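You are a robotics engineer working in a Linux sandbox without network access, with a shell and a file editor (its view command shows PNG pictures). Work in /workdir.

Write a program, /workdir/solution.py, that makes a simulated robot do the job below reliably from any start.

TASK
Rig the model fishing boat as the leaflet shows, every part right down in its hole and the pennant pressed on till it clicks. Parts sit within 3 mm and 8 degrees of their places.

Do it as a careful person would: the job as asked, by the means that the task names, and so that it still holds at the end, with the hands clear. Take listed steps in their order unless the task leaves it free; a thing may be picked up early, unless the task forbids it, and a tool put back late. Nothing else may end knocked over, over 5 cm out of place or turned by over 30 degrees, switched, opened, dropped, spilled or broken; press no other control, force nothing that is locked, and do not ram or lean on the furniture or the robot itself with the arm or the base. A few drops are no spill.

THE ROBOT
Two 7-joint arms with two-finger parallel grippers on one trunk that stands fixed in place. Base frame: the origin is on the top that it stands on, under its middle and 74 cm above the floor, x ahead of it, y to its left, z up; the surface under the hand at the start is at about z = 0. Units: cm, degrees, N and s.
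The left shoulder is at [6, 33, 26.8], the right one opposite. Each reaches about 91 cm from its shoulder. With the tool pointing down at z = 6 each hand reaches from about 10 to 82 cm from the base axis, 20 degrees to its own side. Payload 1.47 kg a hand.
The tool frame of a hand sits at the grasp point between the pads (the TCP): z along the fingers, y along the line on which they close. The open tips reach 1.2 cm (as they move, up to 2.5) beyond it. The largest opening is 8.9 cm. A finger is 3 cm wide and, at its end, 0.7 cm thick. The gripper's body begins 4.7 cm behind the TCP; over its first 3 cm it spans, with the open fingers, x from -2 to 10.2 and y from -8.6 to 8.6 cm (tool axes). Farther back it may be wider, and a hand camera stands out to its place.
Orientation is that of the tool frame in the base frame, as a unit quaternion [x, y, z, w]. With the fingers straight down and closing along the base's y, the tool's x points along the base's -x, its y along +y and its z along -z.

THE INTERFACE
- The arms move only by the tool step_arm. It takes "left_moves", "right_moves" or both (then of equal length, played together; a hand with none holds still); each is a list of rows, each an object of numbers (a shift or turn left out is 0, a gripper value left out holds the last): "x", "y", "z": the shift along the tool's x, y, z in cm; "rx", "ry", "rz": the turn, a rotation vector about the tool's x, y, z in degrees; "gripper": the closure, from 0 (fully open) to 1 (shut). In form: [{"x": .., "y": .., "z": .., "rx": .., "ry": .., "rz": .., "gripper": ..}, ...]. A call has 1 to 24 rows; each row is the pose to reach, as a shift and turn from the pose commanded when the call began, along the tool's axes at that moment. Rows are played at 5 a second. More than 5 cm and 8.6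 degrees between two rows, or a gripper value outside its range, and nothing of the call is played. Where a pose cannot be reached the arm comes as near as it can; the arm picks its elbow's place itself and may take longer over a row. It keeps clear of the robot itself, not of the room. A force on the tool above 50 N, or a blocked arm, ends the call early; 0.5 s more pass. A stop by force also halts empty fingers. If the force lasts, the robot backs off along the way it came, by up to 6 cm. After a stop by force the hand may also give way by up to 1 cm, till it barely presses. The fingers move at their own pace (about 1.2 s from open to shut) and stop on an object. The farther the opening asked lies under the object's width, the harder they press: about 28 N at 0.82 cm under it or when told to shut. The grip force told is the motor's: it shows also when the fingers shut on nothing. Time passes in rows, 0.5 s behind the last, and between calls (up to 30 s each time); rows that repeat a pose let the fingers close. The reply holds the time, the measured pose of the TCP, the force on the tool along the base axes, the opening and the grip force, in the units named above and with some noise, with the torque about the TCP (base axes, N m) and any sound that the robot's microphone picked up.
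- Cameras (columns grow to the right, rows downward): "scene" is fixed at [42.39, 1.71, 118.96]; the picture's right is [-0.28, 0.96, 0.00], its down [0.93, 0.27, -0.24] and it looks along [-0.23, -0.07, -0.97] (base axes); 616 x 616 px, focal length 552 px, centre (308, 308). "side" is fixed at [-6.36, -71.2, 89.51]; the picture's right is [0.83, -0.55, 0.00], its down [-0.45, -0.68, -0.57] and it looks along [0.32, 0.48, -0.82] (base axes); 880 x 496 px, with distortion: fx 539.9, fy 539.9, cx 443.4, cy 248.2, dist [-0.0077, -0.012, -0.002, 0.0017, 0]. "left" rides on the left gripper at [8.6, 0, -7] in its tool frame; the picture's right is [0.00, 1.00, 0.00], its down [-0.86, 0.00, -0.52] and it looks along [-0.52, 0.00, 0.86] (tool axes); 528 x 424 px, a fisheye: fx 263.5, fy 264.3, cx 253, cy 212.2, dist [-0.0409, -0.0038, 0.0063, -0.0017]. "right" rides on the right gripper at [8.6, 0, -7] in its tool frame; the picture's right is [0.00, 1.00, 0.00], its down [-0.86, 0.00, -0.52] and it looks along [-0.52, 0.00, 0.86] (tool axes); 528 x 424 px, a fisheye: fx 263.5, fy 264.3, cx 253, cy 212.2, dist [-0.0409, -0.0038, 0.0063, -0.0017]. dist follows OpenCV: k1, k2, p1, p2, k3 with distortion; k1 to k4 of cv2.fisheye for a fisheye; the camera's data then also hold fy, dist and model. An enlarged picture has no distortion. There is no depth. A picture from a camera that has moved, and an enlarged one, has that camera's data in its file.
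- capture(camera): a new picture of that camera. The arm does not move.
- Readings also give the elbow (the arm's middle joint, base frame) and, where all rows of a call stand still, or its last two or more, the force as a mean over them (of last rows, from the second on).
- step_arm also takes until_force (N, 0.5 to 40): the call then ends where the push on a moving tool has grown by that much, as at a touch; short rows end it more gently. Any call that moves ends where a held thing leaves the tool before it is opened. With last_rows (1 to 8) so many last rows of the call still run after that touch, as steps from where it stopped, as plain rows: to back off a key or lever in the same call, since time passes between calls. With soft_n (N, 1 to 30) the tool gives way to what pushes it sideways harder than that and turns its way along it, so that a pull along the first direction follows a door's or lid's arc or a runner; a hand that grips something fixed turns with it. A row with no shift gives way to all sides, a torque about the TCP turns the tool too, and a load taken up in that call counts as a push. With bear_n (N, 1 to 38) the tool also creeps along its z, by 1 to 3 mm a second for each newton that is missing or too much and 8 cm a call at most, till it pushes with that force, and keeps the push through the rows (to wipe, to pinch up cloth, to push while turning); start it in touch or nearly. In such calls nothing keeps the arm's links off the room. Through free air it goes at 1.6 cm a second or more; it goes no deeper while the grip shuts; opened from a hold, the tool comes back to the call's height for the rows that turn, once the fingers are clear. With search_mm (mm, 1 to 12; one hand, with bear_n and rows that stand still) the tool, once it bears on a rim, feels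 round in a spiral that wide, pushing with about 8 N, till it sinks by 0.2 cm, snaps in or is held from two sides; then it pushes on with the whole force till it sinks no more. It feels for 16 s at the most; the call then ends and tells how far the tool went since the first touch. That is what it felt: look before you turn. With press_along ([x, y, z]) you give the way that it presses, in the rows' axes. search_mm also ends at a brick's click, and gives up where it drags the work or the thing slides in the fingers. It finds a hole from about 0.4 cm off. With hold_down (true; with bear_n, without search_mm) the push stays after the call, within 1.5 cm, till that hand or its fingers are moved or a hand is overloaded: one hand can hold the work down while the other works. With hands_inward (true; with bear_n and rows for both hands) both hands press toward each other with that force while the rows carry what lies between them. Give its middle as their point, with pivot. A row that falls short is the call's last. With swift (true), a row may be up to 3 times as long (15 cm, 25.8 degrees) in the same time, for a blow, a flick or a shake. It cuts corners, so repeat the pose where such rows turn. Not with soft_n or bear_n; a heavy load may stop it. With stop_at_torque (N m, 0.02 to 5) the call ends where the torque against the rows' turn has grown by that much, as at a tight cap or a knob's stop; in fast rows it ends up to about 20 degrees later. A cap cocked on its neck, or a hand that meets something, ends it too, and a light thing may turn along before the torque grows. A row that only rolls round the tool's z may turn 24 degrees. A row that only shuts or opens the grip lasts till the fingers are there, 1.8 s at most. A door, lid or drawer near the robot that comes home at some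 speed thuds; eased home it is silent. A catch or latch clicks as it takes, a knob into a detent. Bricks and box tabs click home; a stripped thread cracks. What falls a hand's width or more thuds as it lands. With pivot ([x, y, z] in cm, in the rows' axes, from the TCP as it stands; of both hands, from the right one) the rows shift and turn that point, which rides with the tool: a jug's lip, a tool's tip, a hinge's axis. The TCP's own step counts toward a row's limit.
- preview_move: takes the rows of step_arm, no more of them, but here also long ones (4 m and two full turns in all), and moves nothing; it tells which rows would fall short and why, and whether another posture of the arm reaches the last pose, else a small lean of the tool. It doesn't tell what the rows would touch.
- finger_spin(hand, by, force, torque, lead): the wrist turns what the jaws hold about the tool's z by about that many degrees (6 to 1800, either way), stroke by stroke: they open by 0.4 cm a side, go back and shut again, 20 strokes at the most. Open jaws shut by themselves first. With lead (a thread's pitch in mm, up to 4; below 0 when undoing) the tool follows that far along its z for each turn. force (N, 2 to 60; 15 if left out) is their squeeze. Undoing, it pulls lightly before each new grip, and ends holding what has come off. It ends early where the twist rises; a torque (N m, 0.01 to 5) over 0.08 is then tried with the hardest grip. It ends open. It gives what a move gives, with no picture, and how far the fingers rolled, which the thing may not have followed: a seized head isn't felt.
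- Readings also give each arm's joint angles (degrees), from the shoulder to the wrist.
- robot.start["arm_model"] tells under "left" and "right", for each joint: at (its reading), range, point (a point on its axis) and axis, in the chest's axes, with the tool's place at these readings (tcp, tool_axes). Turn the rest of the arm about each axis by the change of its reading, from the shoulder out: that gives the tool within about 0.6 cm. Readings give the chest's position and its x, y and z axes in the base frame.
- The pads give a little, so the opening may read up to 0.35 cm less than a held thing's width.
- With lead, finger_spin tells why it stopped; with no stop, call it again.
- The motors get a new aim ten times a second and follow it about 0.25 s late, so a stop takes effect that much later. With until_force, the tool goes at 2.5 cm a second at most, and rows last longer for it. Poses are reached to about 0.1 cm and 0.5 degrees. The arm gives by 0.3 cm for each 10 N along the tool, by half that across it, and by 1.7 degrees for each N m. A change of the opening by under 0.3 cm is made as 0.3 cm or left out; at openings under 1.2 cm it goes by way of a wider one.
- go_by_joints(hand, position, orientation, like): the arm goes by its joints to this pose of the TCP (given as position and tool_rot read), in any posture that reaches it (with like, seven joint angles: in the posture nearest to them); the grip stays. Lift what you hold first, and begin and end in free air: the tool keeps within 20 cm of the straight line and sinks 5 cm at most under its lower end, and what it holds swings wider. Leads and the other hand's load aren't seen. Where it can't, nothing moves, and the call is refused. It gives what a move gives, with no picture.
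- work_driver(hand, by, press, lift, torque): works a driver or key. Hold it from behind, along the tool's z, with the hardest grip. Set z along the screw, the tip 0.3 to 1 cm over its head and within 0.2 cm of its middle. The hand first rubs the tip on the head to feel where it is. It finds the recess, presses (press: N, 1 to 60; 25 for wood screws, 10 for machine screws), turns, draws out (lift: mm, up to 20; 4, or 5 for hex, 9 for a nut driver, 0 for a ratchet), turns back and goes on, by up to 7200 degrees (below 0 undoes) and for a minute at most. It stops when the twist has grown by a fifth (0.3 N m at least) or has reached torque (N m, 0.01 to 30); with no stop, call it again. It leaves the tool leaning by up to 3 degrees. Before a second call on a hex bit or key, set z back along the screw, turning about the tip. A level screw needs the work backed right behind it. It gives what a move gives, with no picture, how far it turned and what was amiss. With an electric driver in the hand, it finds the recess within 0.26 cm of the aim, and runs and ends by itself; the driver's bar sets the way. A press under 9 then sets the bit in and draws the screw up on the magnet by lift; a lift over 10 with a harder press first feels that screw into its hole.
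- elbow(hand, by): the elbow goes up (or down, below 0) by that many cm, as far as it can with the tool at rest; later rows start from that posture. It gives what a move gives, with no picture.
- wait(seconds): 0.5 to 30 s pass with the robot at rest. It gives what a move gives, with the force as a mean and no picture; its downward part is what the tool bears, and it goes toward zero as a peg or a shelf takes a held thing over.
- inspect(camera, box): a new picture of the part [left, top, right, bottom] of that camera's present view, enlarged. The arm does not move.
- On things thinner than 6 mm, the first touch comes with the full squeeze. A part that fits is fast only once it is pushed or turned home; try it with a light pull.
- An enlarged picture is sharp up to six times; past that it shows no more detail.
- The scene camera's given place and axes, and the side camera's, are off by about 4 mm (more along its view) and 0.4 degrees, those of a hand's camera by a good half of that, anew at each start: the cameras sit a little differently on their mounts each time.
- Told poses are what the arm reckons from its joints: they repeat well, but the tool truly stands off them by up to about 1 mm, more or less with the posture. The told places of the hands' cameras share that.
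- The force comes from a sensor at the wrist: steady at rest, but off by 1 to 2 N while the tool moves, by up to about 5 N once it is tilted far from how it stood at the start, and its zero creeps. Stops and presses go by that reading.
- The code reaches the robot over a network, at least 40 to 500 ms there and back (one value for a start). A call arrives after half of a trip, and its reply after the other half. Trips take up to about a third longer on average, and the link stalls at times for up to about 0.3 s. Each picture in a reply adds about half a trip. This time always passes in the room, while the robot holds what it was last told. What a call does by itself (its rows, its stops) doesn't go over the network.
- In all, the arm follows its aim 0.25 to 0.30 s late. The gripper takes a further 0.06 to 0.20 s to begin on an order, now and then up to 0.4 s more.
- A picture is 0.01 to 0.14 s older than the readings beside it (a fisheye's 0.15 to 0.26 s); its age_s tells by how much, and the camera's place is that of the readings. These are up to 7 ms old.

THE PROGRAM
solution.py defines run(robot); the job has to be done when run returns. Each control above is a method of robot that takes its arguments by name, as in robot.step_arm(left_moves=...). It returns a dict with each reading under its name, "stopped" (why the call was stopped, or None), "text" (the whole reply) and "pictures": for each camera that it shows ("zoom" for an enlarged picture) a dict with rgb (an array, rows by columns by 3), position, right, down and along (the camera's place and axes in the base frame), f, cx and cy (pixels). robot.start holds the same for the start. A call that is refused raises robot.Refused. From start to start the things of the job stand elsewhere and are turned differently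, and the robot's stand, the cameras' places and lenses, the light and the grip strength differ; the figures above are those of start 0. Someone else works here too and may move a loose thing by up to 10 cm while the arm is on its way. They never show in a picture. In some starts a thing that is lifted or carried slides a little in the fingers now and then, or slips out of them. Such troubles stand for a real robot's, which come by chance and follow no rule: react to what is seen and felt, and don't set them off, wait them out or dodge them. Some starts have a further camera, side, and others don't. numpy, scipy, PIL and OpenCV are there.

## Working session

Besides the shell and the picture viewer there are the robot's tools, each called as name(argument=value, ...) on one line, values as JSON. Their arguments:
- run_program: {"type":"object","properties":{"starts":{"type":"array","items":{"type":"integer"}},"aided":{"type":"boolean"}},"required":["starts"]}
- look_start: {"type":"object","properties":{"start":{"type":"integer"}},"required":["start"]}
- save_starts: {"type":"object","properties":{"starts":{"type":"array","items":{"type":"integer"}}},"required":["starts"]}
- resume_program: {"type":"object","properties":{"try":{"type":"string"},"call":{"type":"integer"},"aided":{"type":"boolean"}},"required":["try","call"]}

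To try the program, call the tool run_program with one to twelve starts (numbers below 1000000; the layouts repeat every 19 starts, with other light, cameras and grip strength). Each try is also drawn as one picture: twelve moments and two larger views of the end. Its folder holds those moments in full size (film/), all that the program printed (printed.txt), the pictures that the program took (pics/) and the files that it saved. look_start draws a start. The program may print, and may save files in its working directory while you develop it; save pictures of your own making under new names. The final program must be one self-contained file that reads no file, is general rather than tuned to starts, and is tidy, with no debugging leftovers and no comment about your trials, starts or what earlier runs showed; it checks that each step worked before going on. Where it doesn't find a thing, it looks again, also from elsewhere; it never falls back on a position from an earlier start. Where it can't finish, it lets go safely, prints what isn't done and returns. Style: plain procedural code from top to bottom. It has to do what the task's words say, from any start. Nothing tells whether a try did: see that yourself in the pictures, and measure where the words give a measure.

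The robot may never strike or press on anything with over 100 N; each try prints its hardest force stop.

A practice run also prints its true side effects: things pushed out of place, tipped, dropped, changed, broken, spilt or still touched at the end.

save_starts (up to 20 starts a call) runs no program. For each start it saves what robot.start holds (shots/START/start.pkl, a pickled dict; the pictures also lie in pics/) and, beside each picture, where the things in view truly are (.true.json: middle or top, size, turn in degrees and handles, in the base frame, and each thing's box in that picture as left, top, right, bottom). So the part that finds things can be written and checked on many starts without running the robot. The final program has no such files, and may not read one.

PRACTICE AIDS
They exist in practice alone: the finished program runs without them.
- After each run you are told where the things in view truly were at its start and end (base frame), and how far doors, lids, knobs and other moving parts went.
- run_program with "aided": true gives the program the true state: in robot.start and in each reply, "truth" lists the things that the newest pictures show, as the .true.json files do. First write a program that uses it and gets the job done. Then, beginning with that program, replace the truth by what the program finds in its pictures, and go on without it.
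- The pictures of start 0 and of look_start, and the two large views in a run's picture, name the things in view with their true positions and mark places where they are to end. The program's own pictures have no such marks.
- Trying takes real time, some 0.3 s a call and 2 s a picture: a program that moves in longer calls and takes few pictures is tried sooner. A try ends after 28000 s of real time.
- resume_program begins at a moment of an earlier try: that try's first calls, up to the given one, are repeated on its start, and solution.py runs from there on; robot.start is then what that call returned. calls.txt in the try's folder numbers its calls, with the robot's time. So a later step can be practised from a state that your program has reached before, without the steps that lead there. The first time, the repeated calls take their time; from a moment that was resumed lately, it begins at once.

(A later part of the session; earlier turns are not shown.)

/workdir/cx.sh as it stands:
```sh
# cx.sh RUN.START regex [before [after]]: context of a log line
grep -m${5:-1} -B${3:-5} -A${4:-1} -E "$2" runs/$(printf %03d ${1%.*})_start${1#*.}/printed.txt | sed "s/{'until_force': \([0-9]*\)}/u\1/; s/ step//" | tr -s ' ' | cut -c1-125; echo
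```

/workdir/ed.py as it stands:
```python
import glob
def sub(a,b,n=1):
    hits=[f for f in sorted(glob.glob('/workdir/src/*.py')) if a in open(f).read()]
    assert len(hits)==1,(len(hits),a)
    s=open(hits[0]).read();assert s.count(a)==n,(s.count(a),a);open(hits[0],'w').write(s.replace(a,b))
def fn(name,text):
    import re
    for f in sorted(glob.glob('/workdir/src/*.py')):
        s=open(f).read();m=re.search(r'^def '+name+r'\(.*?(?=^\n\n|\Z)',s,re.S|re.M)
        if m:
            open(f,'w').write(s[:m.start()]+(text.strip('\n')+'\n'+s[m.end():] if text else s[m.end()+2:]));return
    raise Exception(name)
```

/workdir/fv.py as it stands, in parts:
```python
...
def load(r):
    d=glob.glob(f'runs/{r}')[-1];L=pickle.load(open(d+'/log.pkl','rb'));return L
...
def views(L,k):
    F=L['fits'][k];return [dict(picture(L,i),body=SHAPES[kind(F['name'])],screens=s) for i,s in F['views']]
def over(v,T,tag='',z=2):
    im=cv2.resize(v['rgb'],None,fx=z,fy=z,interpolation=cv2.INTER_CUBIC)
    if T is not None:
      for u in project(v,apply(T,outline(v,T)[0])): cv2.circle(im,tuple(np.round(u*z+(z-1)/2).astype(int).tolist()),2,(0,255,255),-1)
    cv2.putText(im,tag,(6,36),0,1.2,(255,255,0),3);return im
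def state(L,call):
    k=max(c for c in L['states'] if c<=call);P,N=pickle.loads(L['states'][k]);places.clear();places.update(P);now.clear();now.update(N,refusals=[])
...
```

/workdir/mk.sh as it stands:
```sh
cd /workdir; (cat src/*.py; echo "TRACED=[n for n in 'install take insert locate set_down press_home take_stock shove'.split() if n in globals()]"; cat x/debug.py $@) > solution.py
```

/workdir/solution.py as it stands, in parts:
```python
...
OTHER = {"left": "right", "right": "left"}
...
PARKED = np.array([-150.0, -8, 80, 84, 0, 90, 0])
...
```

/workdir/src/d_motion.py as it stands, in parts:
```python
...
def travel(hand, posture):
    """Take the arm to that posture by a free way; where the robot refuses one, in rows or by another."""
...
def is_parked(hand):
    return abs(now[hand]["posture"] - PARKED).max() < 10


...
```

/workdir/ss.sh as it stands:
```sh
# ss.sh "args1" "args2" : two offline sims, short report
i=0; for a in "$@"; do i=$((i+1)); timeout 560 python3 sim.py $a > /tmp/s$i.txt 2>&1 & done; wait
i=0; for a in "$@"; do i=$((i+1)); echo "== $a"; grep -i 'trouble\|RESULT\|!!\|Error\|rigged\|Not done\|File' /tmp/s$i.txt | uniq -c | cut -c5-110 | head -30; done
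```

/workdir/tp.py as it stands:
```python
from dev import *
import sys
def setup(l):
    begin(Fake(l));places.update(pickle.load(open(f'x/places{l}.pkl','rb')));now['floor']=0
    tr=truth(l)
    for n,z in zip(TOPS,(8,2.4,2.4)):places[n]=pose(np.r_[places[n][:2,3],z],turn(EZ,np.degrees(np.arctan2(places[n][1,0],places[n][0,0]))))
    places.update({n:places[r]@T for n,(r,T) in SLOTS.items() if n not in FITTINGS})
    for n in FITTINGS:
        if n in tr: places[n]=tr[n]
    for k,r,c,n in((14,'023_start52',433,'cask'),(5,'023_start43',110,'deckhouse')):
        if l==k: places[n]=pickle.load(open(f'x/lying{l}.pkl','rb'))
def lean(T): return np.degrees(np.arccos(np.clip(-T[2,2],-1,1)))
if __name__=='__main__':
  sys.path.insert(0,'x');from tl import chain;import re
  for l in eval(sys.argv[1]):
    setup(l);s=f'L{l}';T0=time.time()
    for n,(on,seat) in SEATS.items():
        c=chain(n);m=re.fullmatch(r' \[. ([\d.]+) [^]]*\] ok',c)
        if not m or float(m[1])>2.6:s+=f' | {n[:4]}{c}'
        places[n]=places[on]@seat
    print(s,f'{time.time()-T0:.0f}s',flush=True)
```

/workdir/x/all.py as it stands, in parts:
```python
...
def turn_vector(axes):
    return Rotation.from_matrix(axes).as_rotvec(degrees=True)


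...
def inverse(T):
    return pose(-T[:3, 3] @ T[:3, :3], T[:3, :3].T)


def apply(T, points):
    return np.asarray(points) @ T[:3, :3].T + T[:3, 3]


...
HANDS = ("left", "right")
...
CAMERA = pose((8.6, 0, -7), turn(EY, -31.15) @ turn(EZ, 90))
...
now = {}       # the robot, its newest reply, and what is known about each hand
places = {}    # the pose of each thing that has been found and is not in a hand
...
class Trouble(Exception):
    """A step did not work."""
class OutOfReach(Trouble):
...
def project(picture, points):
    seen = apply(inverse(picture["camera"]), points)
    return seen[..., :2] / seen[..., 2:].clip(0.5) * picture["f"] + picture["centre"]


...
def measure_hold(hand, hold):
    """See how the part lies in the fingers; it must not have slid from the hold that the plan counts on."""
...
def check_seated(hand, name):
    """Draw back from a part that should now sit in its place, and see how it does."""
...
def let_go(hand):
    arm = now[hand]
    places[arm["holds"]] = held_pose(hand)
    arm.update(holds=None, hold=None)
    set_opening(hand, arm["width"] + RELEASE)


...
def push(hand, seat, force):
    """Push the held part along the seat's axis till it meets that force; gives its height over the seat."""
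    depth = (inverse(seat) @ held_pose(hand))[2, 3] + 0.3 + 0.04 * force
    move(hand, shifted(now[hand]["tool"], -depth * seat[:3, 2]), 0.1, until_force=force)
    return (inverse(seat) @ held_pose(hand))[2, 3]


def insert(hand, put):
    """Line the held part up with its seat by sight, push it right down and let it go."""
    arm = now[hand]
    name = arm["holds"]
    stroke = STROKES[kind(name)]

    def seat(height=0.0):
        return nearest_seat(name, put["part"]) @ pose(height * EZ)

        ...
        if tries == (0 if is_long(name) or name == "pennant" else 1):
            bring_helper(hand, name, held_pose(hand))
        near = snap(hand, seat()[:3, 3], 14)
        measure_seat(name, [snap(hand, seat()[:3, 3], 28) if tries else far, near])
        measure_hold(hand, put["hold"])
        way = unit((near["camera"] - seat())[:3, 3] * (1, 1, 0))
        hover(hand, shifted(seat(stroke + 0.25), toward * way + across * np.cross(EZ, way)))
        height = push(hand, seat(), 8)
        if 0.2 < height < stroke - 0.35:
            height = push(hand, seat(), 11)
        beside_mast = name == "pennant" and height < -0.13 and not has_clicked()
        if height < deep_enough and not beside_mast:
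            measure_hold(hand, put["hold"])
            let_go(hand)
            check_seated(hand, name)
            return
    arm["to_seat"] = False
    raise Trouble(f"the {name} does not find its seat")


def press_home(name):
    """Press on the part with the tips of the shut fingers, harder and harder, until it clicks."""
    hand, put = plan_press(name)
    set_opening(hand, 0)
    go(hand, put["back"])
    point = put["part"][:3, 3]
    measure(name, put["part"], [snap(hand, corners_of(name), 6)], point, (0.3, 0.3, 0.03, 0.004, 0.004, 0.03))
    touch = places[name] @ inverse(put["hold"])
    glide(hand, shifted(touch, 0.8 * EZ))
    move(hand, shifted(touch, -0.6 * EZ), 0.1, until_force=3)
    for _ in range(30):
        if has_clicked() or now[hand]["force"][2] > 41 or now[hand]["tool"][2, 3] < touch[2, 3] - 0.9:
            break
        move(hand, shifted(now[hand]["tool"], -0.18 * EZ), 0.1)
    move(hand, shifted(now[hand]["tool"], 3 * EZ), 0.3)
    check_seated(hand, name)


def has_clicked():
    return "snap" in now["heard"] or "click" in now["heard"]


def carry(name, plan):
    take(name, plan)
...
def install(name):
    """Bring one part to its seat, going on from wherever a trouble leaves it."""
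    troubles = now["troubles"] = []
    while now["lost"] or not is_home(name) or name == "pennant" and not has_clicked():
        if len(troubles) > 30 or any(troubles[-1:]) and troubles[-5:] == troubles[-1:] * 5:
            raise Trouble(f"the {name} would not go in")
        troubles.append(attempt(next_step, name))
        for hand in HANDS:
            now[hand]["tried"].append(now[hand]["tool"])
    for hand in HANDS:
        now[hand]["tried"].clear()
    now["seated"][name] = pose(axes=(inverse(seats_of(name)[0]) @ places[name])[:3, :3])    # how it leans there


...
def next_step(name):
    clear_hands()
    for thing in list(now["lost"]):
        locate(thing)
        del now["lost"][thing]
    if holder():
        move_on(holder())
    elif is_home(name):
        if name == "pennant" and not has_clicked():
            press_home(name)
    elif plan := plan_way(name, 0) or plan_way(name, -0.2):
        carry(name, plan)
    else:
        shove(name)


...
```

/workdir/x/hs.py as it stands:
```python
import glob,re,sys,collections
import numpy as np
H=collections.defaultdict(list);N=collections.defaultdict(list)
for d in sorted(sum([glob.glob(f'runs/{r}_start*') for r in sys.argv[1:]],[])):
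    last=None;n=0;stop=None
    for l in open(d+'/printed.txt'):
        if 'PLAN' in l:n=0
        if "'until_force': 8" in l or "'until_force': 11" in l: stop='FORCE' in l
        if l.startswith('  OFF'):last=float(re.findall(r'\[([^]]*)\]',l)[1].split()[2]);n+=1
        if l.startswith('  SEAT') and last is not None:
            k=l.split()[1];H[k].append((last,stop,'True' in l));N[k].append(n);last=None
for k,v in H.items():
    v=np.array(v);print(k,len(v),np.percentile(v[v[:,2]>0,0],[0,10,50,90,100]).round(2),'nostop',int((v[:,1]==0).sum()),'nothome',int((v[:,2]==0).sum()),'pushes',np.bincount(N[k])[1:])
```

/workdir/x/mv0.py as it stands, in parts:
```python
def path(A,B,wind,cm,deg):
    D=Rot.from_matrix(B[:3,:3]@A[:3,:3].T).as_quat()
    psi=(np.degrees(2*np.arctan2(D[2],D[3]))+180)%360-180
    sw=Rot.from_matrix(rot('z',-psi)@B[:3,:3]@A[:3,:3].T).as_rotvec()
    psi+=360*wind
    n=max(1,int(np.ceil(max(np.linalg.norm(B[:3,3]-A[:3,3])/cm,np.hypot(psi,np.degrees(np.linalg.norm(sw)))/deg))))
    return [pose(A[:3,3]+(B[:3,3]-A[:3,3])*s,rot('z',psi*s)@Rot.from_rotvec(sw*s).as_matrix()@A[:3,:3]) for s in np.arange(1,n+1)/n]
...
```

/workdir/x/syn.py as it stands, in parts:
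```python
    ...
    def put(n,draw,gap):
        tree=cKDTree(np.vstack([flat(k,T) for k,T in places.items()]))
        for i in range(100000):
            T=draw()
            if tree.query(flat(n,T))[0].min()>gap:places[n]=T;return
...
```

View /workdir/v/a.png

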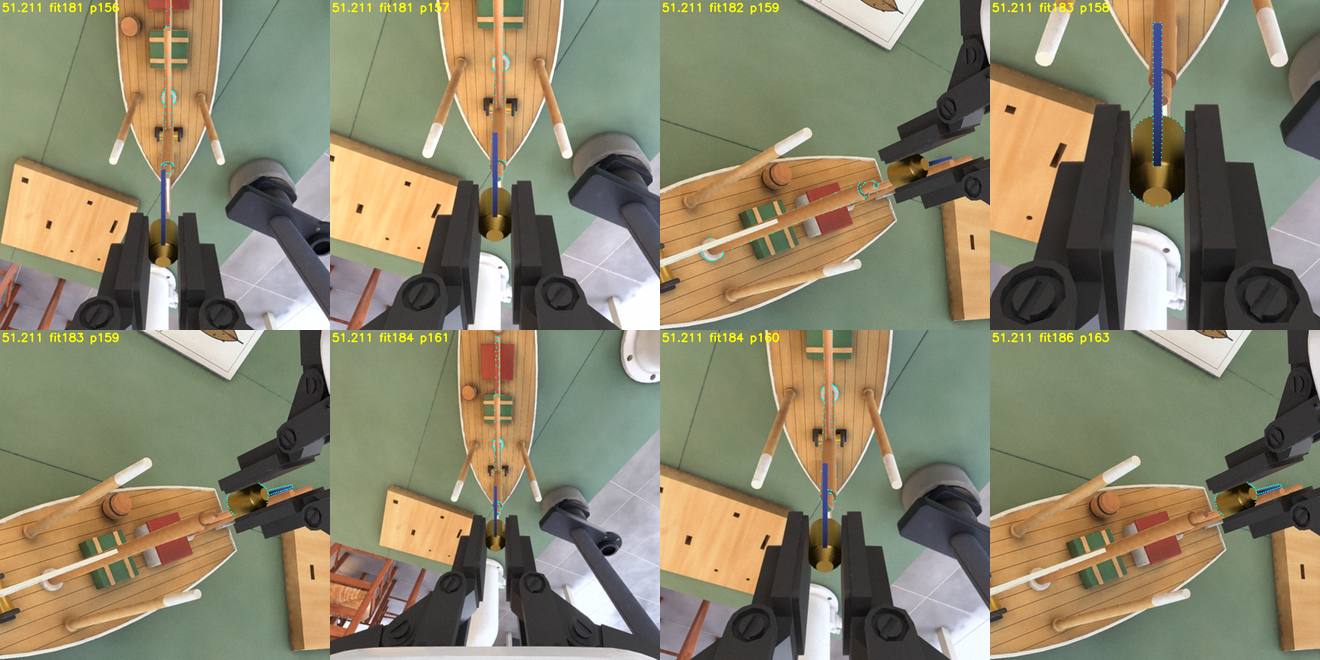

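```bash
cd /workdir && python3 x/hs.py 051 | tail -14 | cut -c1-150; cat > /tmp/q.py <<'E'
import sys;sys.path.insert(0,'/workdir')
from fv import *
L=load('051_start211'); state(L,375)
for h in HANDS:
    d=inverse(CAMERA)@now[h]['camera'];print(h,d[:3,3],turn_vector(d[:3,:3]))
H=places['hull']
for k in (181,182,183,184,185,186):
    F=L['fits'][k];p=L['raw'][F['views'][-1][0]]
    P=apply(F['R'],(0,0,19.4) if F['name']=='mainsail' else (0,0,0))
    print(k,F['name'],apply(inverse(H),P),turn_vector((inverse(H)@F['R'])[:3,:3]),'cam',(inverse(H)@p['camera'])[:3,3])
ks=[k for k,F in enumerate(L['fits']) if F['name'] in('mainsail','pennant')][-14:]
for k in ks:
    F=L['fits'][k];p=L['raw'][F['views'][-1][0]]
    P=apply(F['R'],(0,0,19.4) if F['name']=='mainsail' else (0,0,0))
    print(k,F['name'],p['hand'],apply(inverse(H),P),turn_vector((inverse(H)@F['R'])[:3,:3]),'cam',(inverse(H)@p['camera'])[:3,3])
ims=[]
for k,j,pt in((181,1,(0,0,19)),(182,0,(0,0,19)),(184,1,(0,0,19))):
    v=views(L,k)[j];T=L['fits'][k]['R'];u=np.int32(project(v,apply(T,pt))*6);ims.append(over(v,T,z=6)[u[1]-200:u[1]+200,u[0]-200:u[0]+200].copy())
mon(ims,3,size=400)
E
python3 /tmp/q.py
```

```text
rudder 12 [-0.1  -0.07 -0.04  0.09  0.12] nostop 0 nothome 0 pushes [11  0  0  0  0  1]
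tiller 12 [-0.11 -0.04  0.02  0.06  0.06] nostop 0 nothome 0 pushes [12]
deckhouse 12 [-0.14 -0.06 -0.    0.04  0.1 ] nostop 0 nothome 0 pushes [8 1 0 1 0 1 0 1]
hatch 12 [-0.15 -0.11 -0.03  0.04  0.05] nostop 0 nothome 0 pushes [4 4 1 3]
cask 12 [-0.1  -0.1  -0.06  0.06  0.07] nostop 0 nothome 0 pushes [10  1  0  0  0  1]
windlass 12 [-0.19 -0.15 -0.07 -0.01 -0.01] nostop 0 nothome 0 pushes [4 5 0 2 1]
mizzen 12 [-0.13 -0.13 -0.11 -0.02  0.01] nostop 1 nothome 0 pushes [8 4]
mainsail 12 [-0.19 -0.13 -0.08 -0.03  0.  ] nostop 0 nothome 0 pushes [12]
jib 12 [-0.14 -0.1  -0.08 -0.01  0.03] nostop 0 nothome 0 pushes [11  1]
pole 24 [-0.23 -0.2  -0.12 -0.05  0.  ] nostop 3 nothome 0 pushes [21  2  0  0  0  1]
pennant 11 [0.08 0.08 0.09 0.14 0.18] nostop 0 nothome 0 pushes [8 2 1]
left [-0.18  0.01  0.57] [-0.03 -0.05 -0.1 ]
right [0.33 0.26 0.38] [-0.06  0.02 -0.04]
181 mainsail [ 2.89  0.05 19.35] [-0.02 -1.64 -0.23] cam [-5.7   0.29 30.65]
182 mainsail [ 2.95  0.13 19.39] [-0.05 -1.71 -0.16] cam [23.15  1.07 40.73]
183 pennant [ 2.77  0.01 20.96] [ 0.13 -1.57 -0.47] cam [23.15  1.07 40.73]
184 mainsail [ 2.85  0.12 19.37] [-0.15 -1.67 -0.  ] cam [-5.64  0.28 30.6 ]
185 mainsail [ 2.96  0.19 19.44] [-0.17 -1.76 -0.  ] cam [23.15  1.07 40.73]
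186 pennant [ 2.8   0.04 20.9 ] [ 0.38 -1.52 -0.47] cam [23.15  1.07 40.73]
248 mainsail left [ 2.91 -0.17 19.42] [ 0.7  -1.75  0.36] cam [-5.62 -0.45 33.82]
249 mainsail left [ 2.92 -0.21 19.41] [ 0.8  -1.84  0.09] cam [-5.72 -0.56 30.37]
250 mainsail right [ 2.85 -0.07 19.19] [ 0.83 -1.86  0.07] cam [-12.85  22.32  33.82]
251 pennant left [ 2.83 -0.19 21.07] [ 0.63 -1.84  0.09] cam [-5.73 -0.56 30.37]
252 mainsail right [ 2.8  -0.01 19.16] [ 0.82 -1.86  0.07] cam [-12.84  22.33  33.82]
253 pennant left [ 2.84 -0.19 18.63] [ 0.68 -1.4   0.09] cam [-5.65 -0.57 27.99]
254 mainsail left [ 2.9  -0.15 19.39] [ 0.63 -1.87  0.31] cam [-5.73 -0.68 32.39]
255 mainsail right [ 2.87 -0.05 19.17] [ 0.64 -1.87  0.29] cam [-12.84  22.33  33.82]
256 pennant left [ 3.02 -0.22 18.48] [ 1.   -1.21 -0.01] cam [-5.73 -0.68 32.39]
257 pennant left [ 2.98 -0.23 18.56] [ 0.83 -1.49 -0.05] cam [-5.73 -0.68 32.39]
258 pennant left [ 3.02 -0.23 18.49] [ 0.96 -1.22 -0.07] cam [-5.55 -0.77 33.9 ]
259 mainsail left [ 2.9  -0.22 19.4 ] [ 0.82 -1.8   0.37] cam [-5.6  -0.73 35.86]
260 pennant left [ 2.95 -0.25 18.42] [ 0.93 -1.51 -0.05] cam [-5.6  -0.73 35.86]
261 pennant left [ 2.91 -0.26 18.49] [ 0.8  -1.4  -0.06] cam [-5.6  -0.73 35.86]
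```

View /workdir/v/a.png

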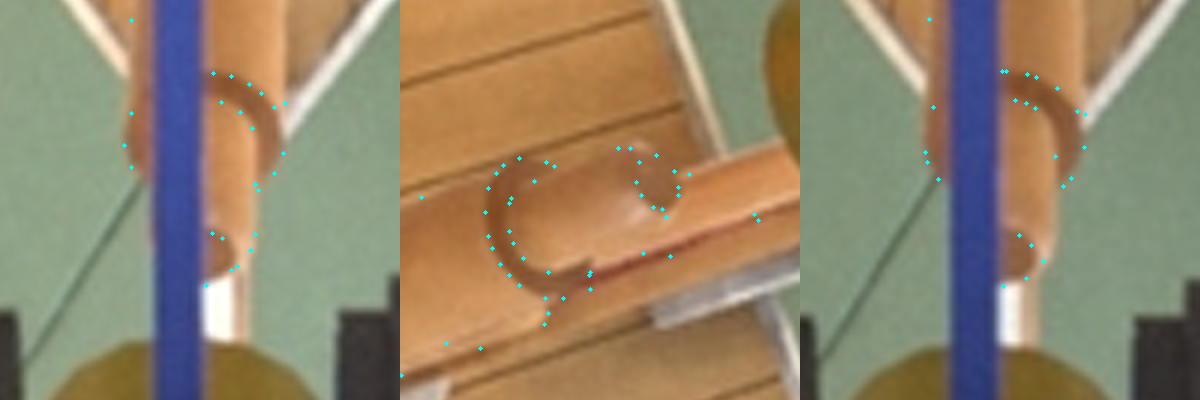

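```bash
cd /workdir && cat > /tmp/e.py <<'E'
import sys;sys.path.insert(0,'/workdir')
from ed import *
sub('''        if 0.2 < height < stroke - 0.35:
            height = push(hand, seat(), 11)
        beside_mast = name == "pennant" and height < -0.13 and not has_clicked()
        if height < deep_enough and not beside_mast:
            measure_hold(hand, put["hold"])
            let_go(hand)
            check_seated(hand, name)
            return
    arm["to_seat"] = False
    raise Trouble(f"the {name} does not find its seat")
''','''        if 0.2 < height < stroke - 0.35:
            height = push(hand, seat(), 11)
        if has_clicked(name):
            break
        beside_mast = name == "pennant" and height < -0.13
        if height < deep_enough and not beside_mast:
            measure_hold(hand, put["hold"])
            break
    else:
        arm["to_seat"] = False
        raise Trouble(f"the {name} does not find its seat")
    let_go(hand)
    check_seated(hand, name)
''')
sub('''def has_clicked():
    return "snap" in now["heard"] or "click" in now["heard"]


''','')
sub('''def insert(hand, put):''','''def has_clicked(name):
    """Whether this is the pennant and has been heard to click on; from then on a pull would take the mast along."""
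    return name == "pennant" and ("snap" in now["heard"] or "click" in now["heard"])


def insert(hand, put):''')
sub('if has_clicked() or now','if has_clicked(name) or now')
sub('or name == "pennant" and not has_clicked():','or name == "pennant" and not has_clicked(name):')
sub('''        if name == "pennant" and not has_clicked():
            press_home(name)
''','''        if name == "pennant" and not has_clicked(name):
            press_home(name)
    elif has_clicked(name):
        now["lost"][name] = places[name]
        raise Trouble(f"the {name} seems to sit askew")
''')
E
python3 /tmp/e.py && grep -n "has_clicked" src/*.py | cut -c1-140; sh mk.sh
sh cx.sh 51.220 "finds no way" 4 3; sh ss.sh "8 only=pennant slide=pennant" "3 only=tiller drop=tiller"
```

```text
src/h_job.py:201:def has_clicked(name):
src/h_job.py:237:        if has_clicked(name):
src/h_job.py:261:        if has_clicked(name) or now[hand]["force"][2] > 41 or now[hand]["tool"][2, 3] < touch[2, 3] - 0.9:
src/h_job.py:296:    while now["lost"] or not is_home(name) or name == "pennant" and not has_clicked(name):
src/h_job.py:324:        if name == "pennant" and not has_clicked(name):
src/h_job.py:326:    elif has_clicked(name):
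> install mizzen [873s]
 PLAN mizzen left 0.8 lean 2 0 w 0.7 tcp [ 0. -0. 10.87] x [ 1. -0. -0.] to [0, 0, 9] 
> take mizzen [877s]
 #260 t550 l [39.18, -2.98, 15.56] F[-0.4, -0.1, -0.8] w2.47 
Trouble: the right arm finds no way.
 PLAN mizzen left 0.8 lean 2 0 w 0.7 tcp [ 0. -0. 10.87] x [ 1. -0. -0.] to [0, 0, 9] 
> take mizzen [891s]
 #261 t559 l [39.18, -2.98, 15.56] F[-0.4, 0.0, -0.7] w2.47 

== 8 only=pennant slide=pennant
  1   !!SLID
  1 Trouble: the pennant has slid in the fingers.
  1 The boat is rigged.
  1 RESULT 8 missing [] bumps 0 calls 124
== 3 only=tiller drop=tiller
  1   !!PUT tiller [40.29 -4.84  0.01] [-0.02 -0.    1.  ]
  1 Trouble: the tiller has slipped out.
  1 Not done: deckhouse, hatch, cask, windlass, mizzen, mainsail, jib, pole 1, pole 2, pennant.
  1 RESULT 3 missing [] bumps 0 calls 71
```

```bash
cd /workdir && cat > /tmp/e.py <<'E'
import sys;sys.path.insert(0,'/workdir')
from ed import *
fn('park','''
def park(hand):
    """Take the arm clear of the work; where the other one bars its way, that one first."""
    try:
        if not is_parked(hand):
            travel(hand, PARKED)
    except OutOfReach:
        if not is_parked(OTHER[hand]):
            travel(OTHER[hand], PARKED)
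        travel(hand, PARKED)
''')
E
python3 /tmp/e.py && tail -22 src/d_motion.py && sh mk.sh && python3 -c "import ast;ast.parse(open('solution.py').read())"
```

```text
def is_parked(hand):
    return abs(now[hand]["posture"] - PARKED).max() < 10


def park(hand):
    """Take the arm clear of the work; where the other one bars its way, that one first."""
    try:
        if not is_parked(hand):
            travel(hand, PARKED)
    except OutOfReach:
        if not is_parked(OTHER[hand]):
            travel(OTHER[hand], PARKED)
        travel(hand, PARKED)


def go(hand, posture):
    """Take the arm to the posture, after clearing the other away unless that holds out a part."""
    if holder() != OTHER[hand]:
        park(OTHER[hand])
    travel(hand, posture)
```

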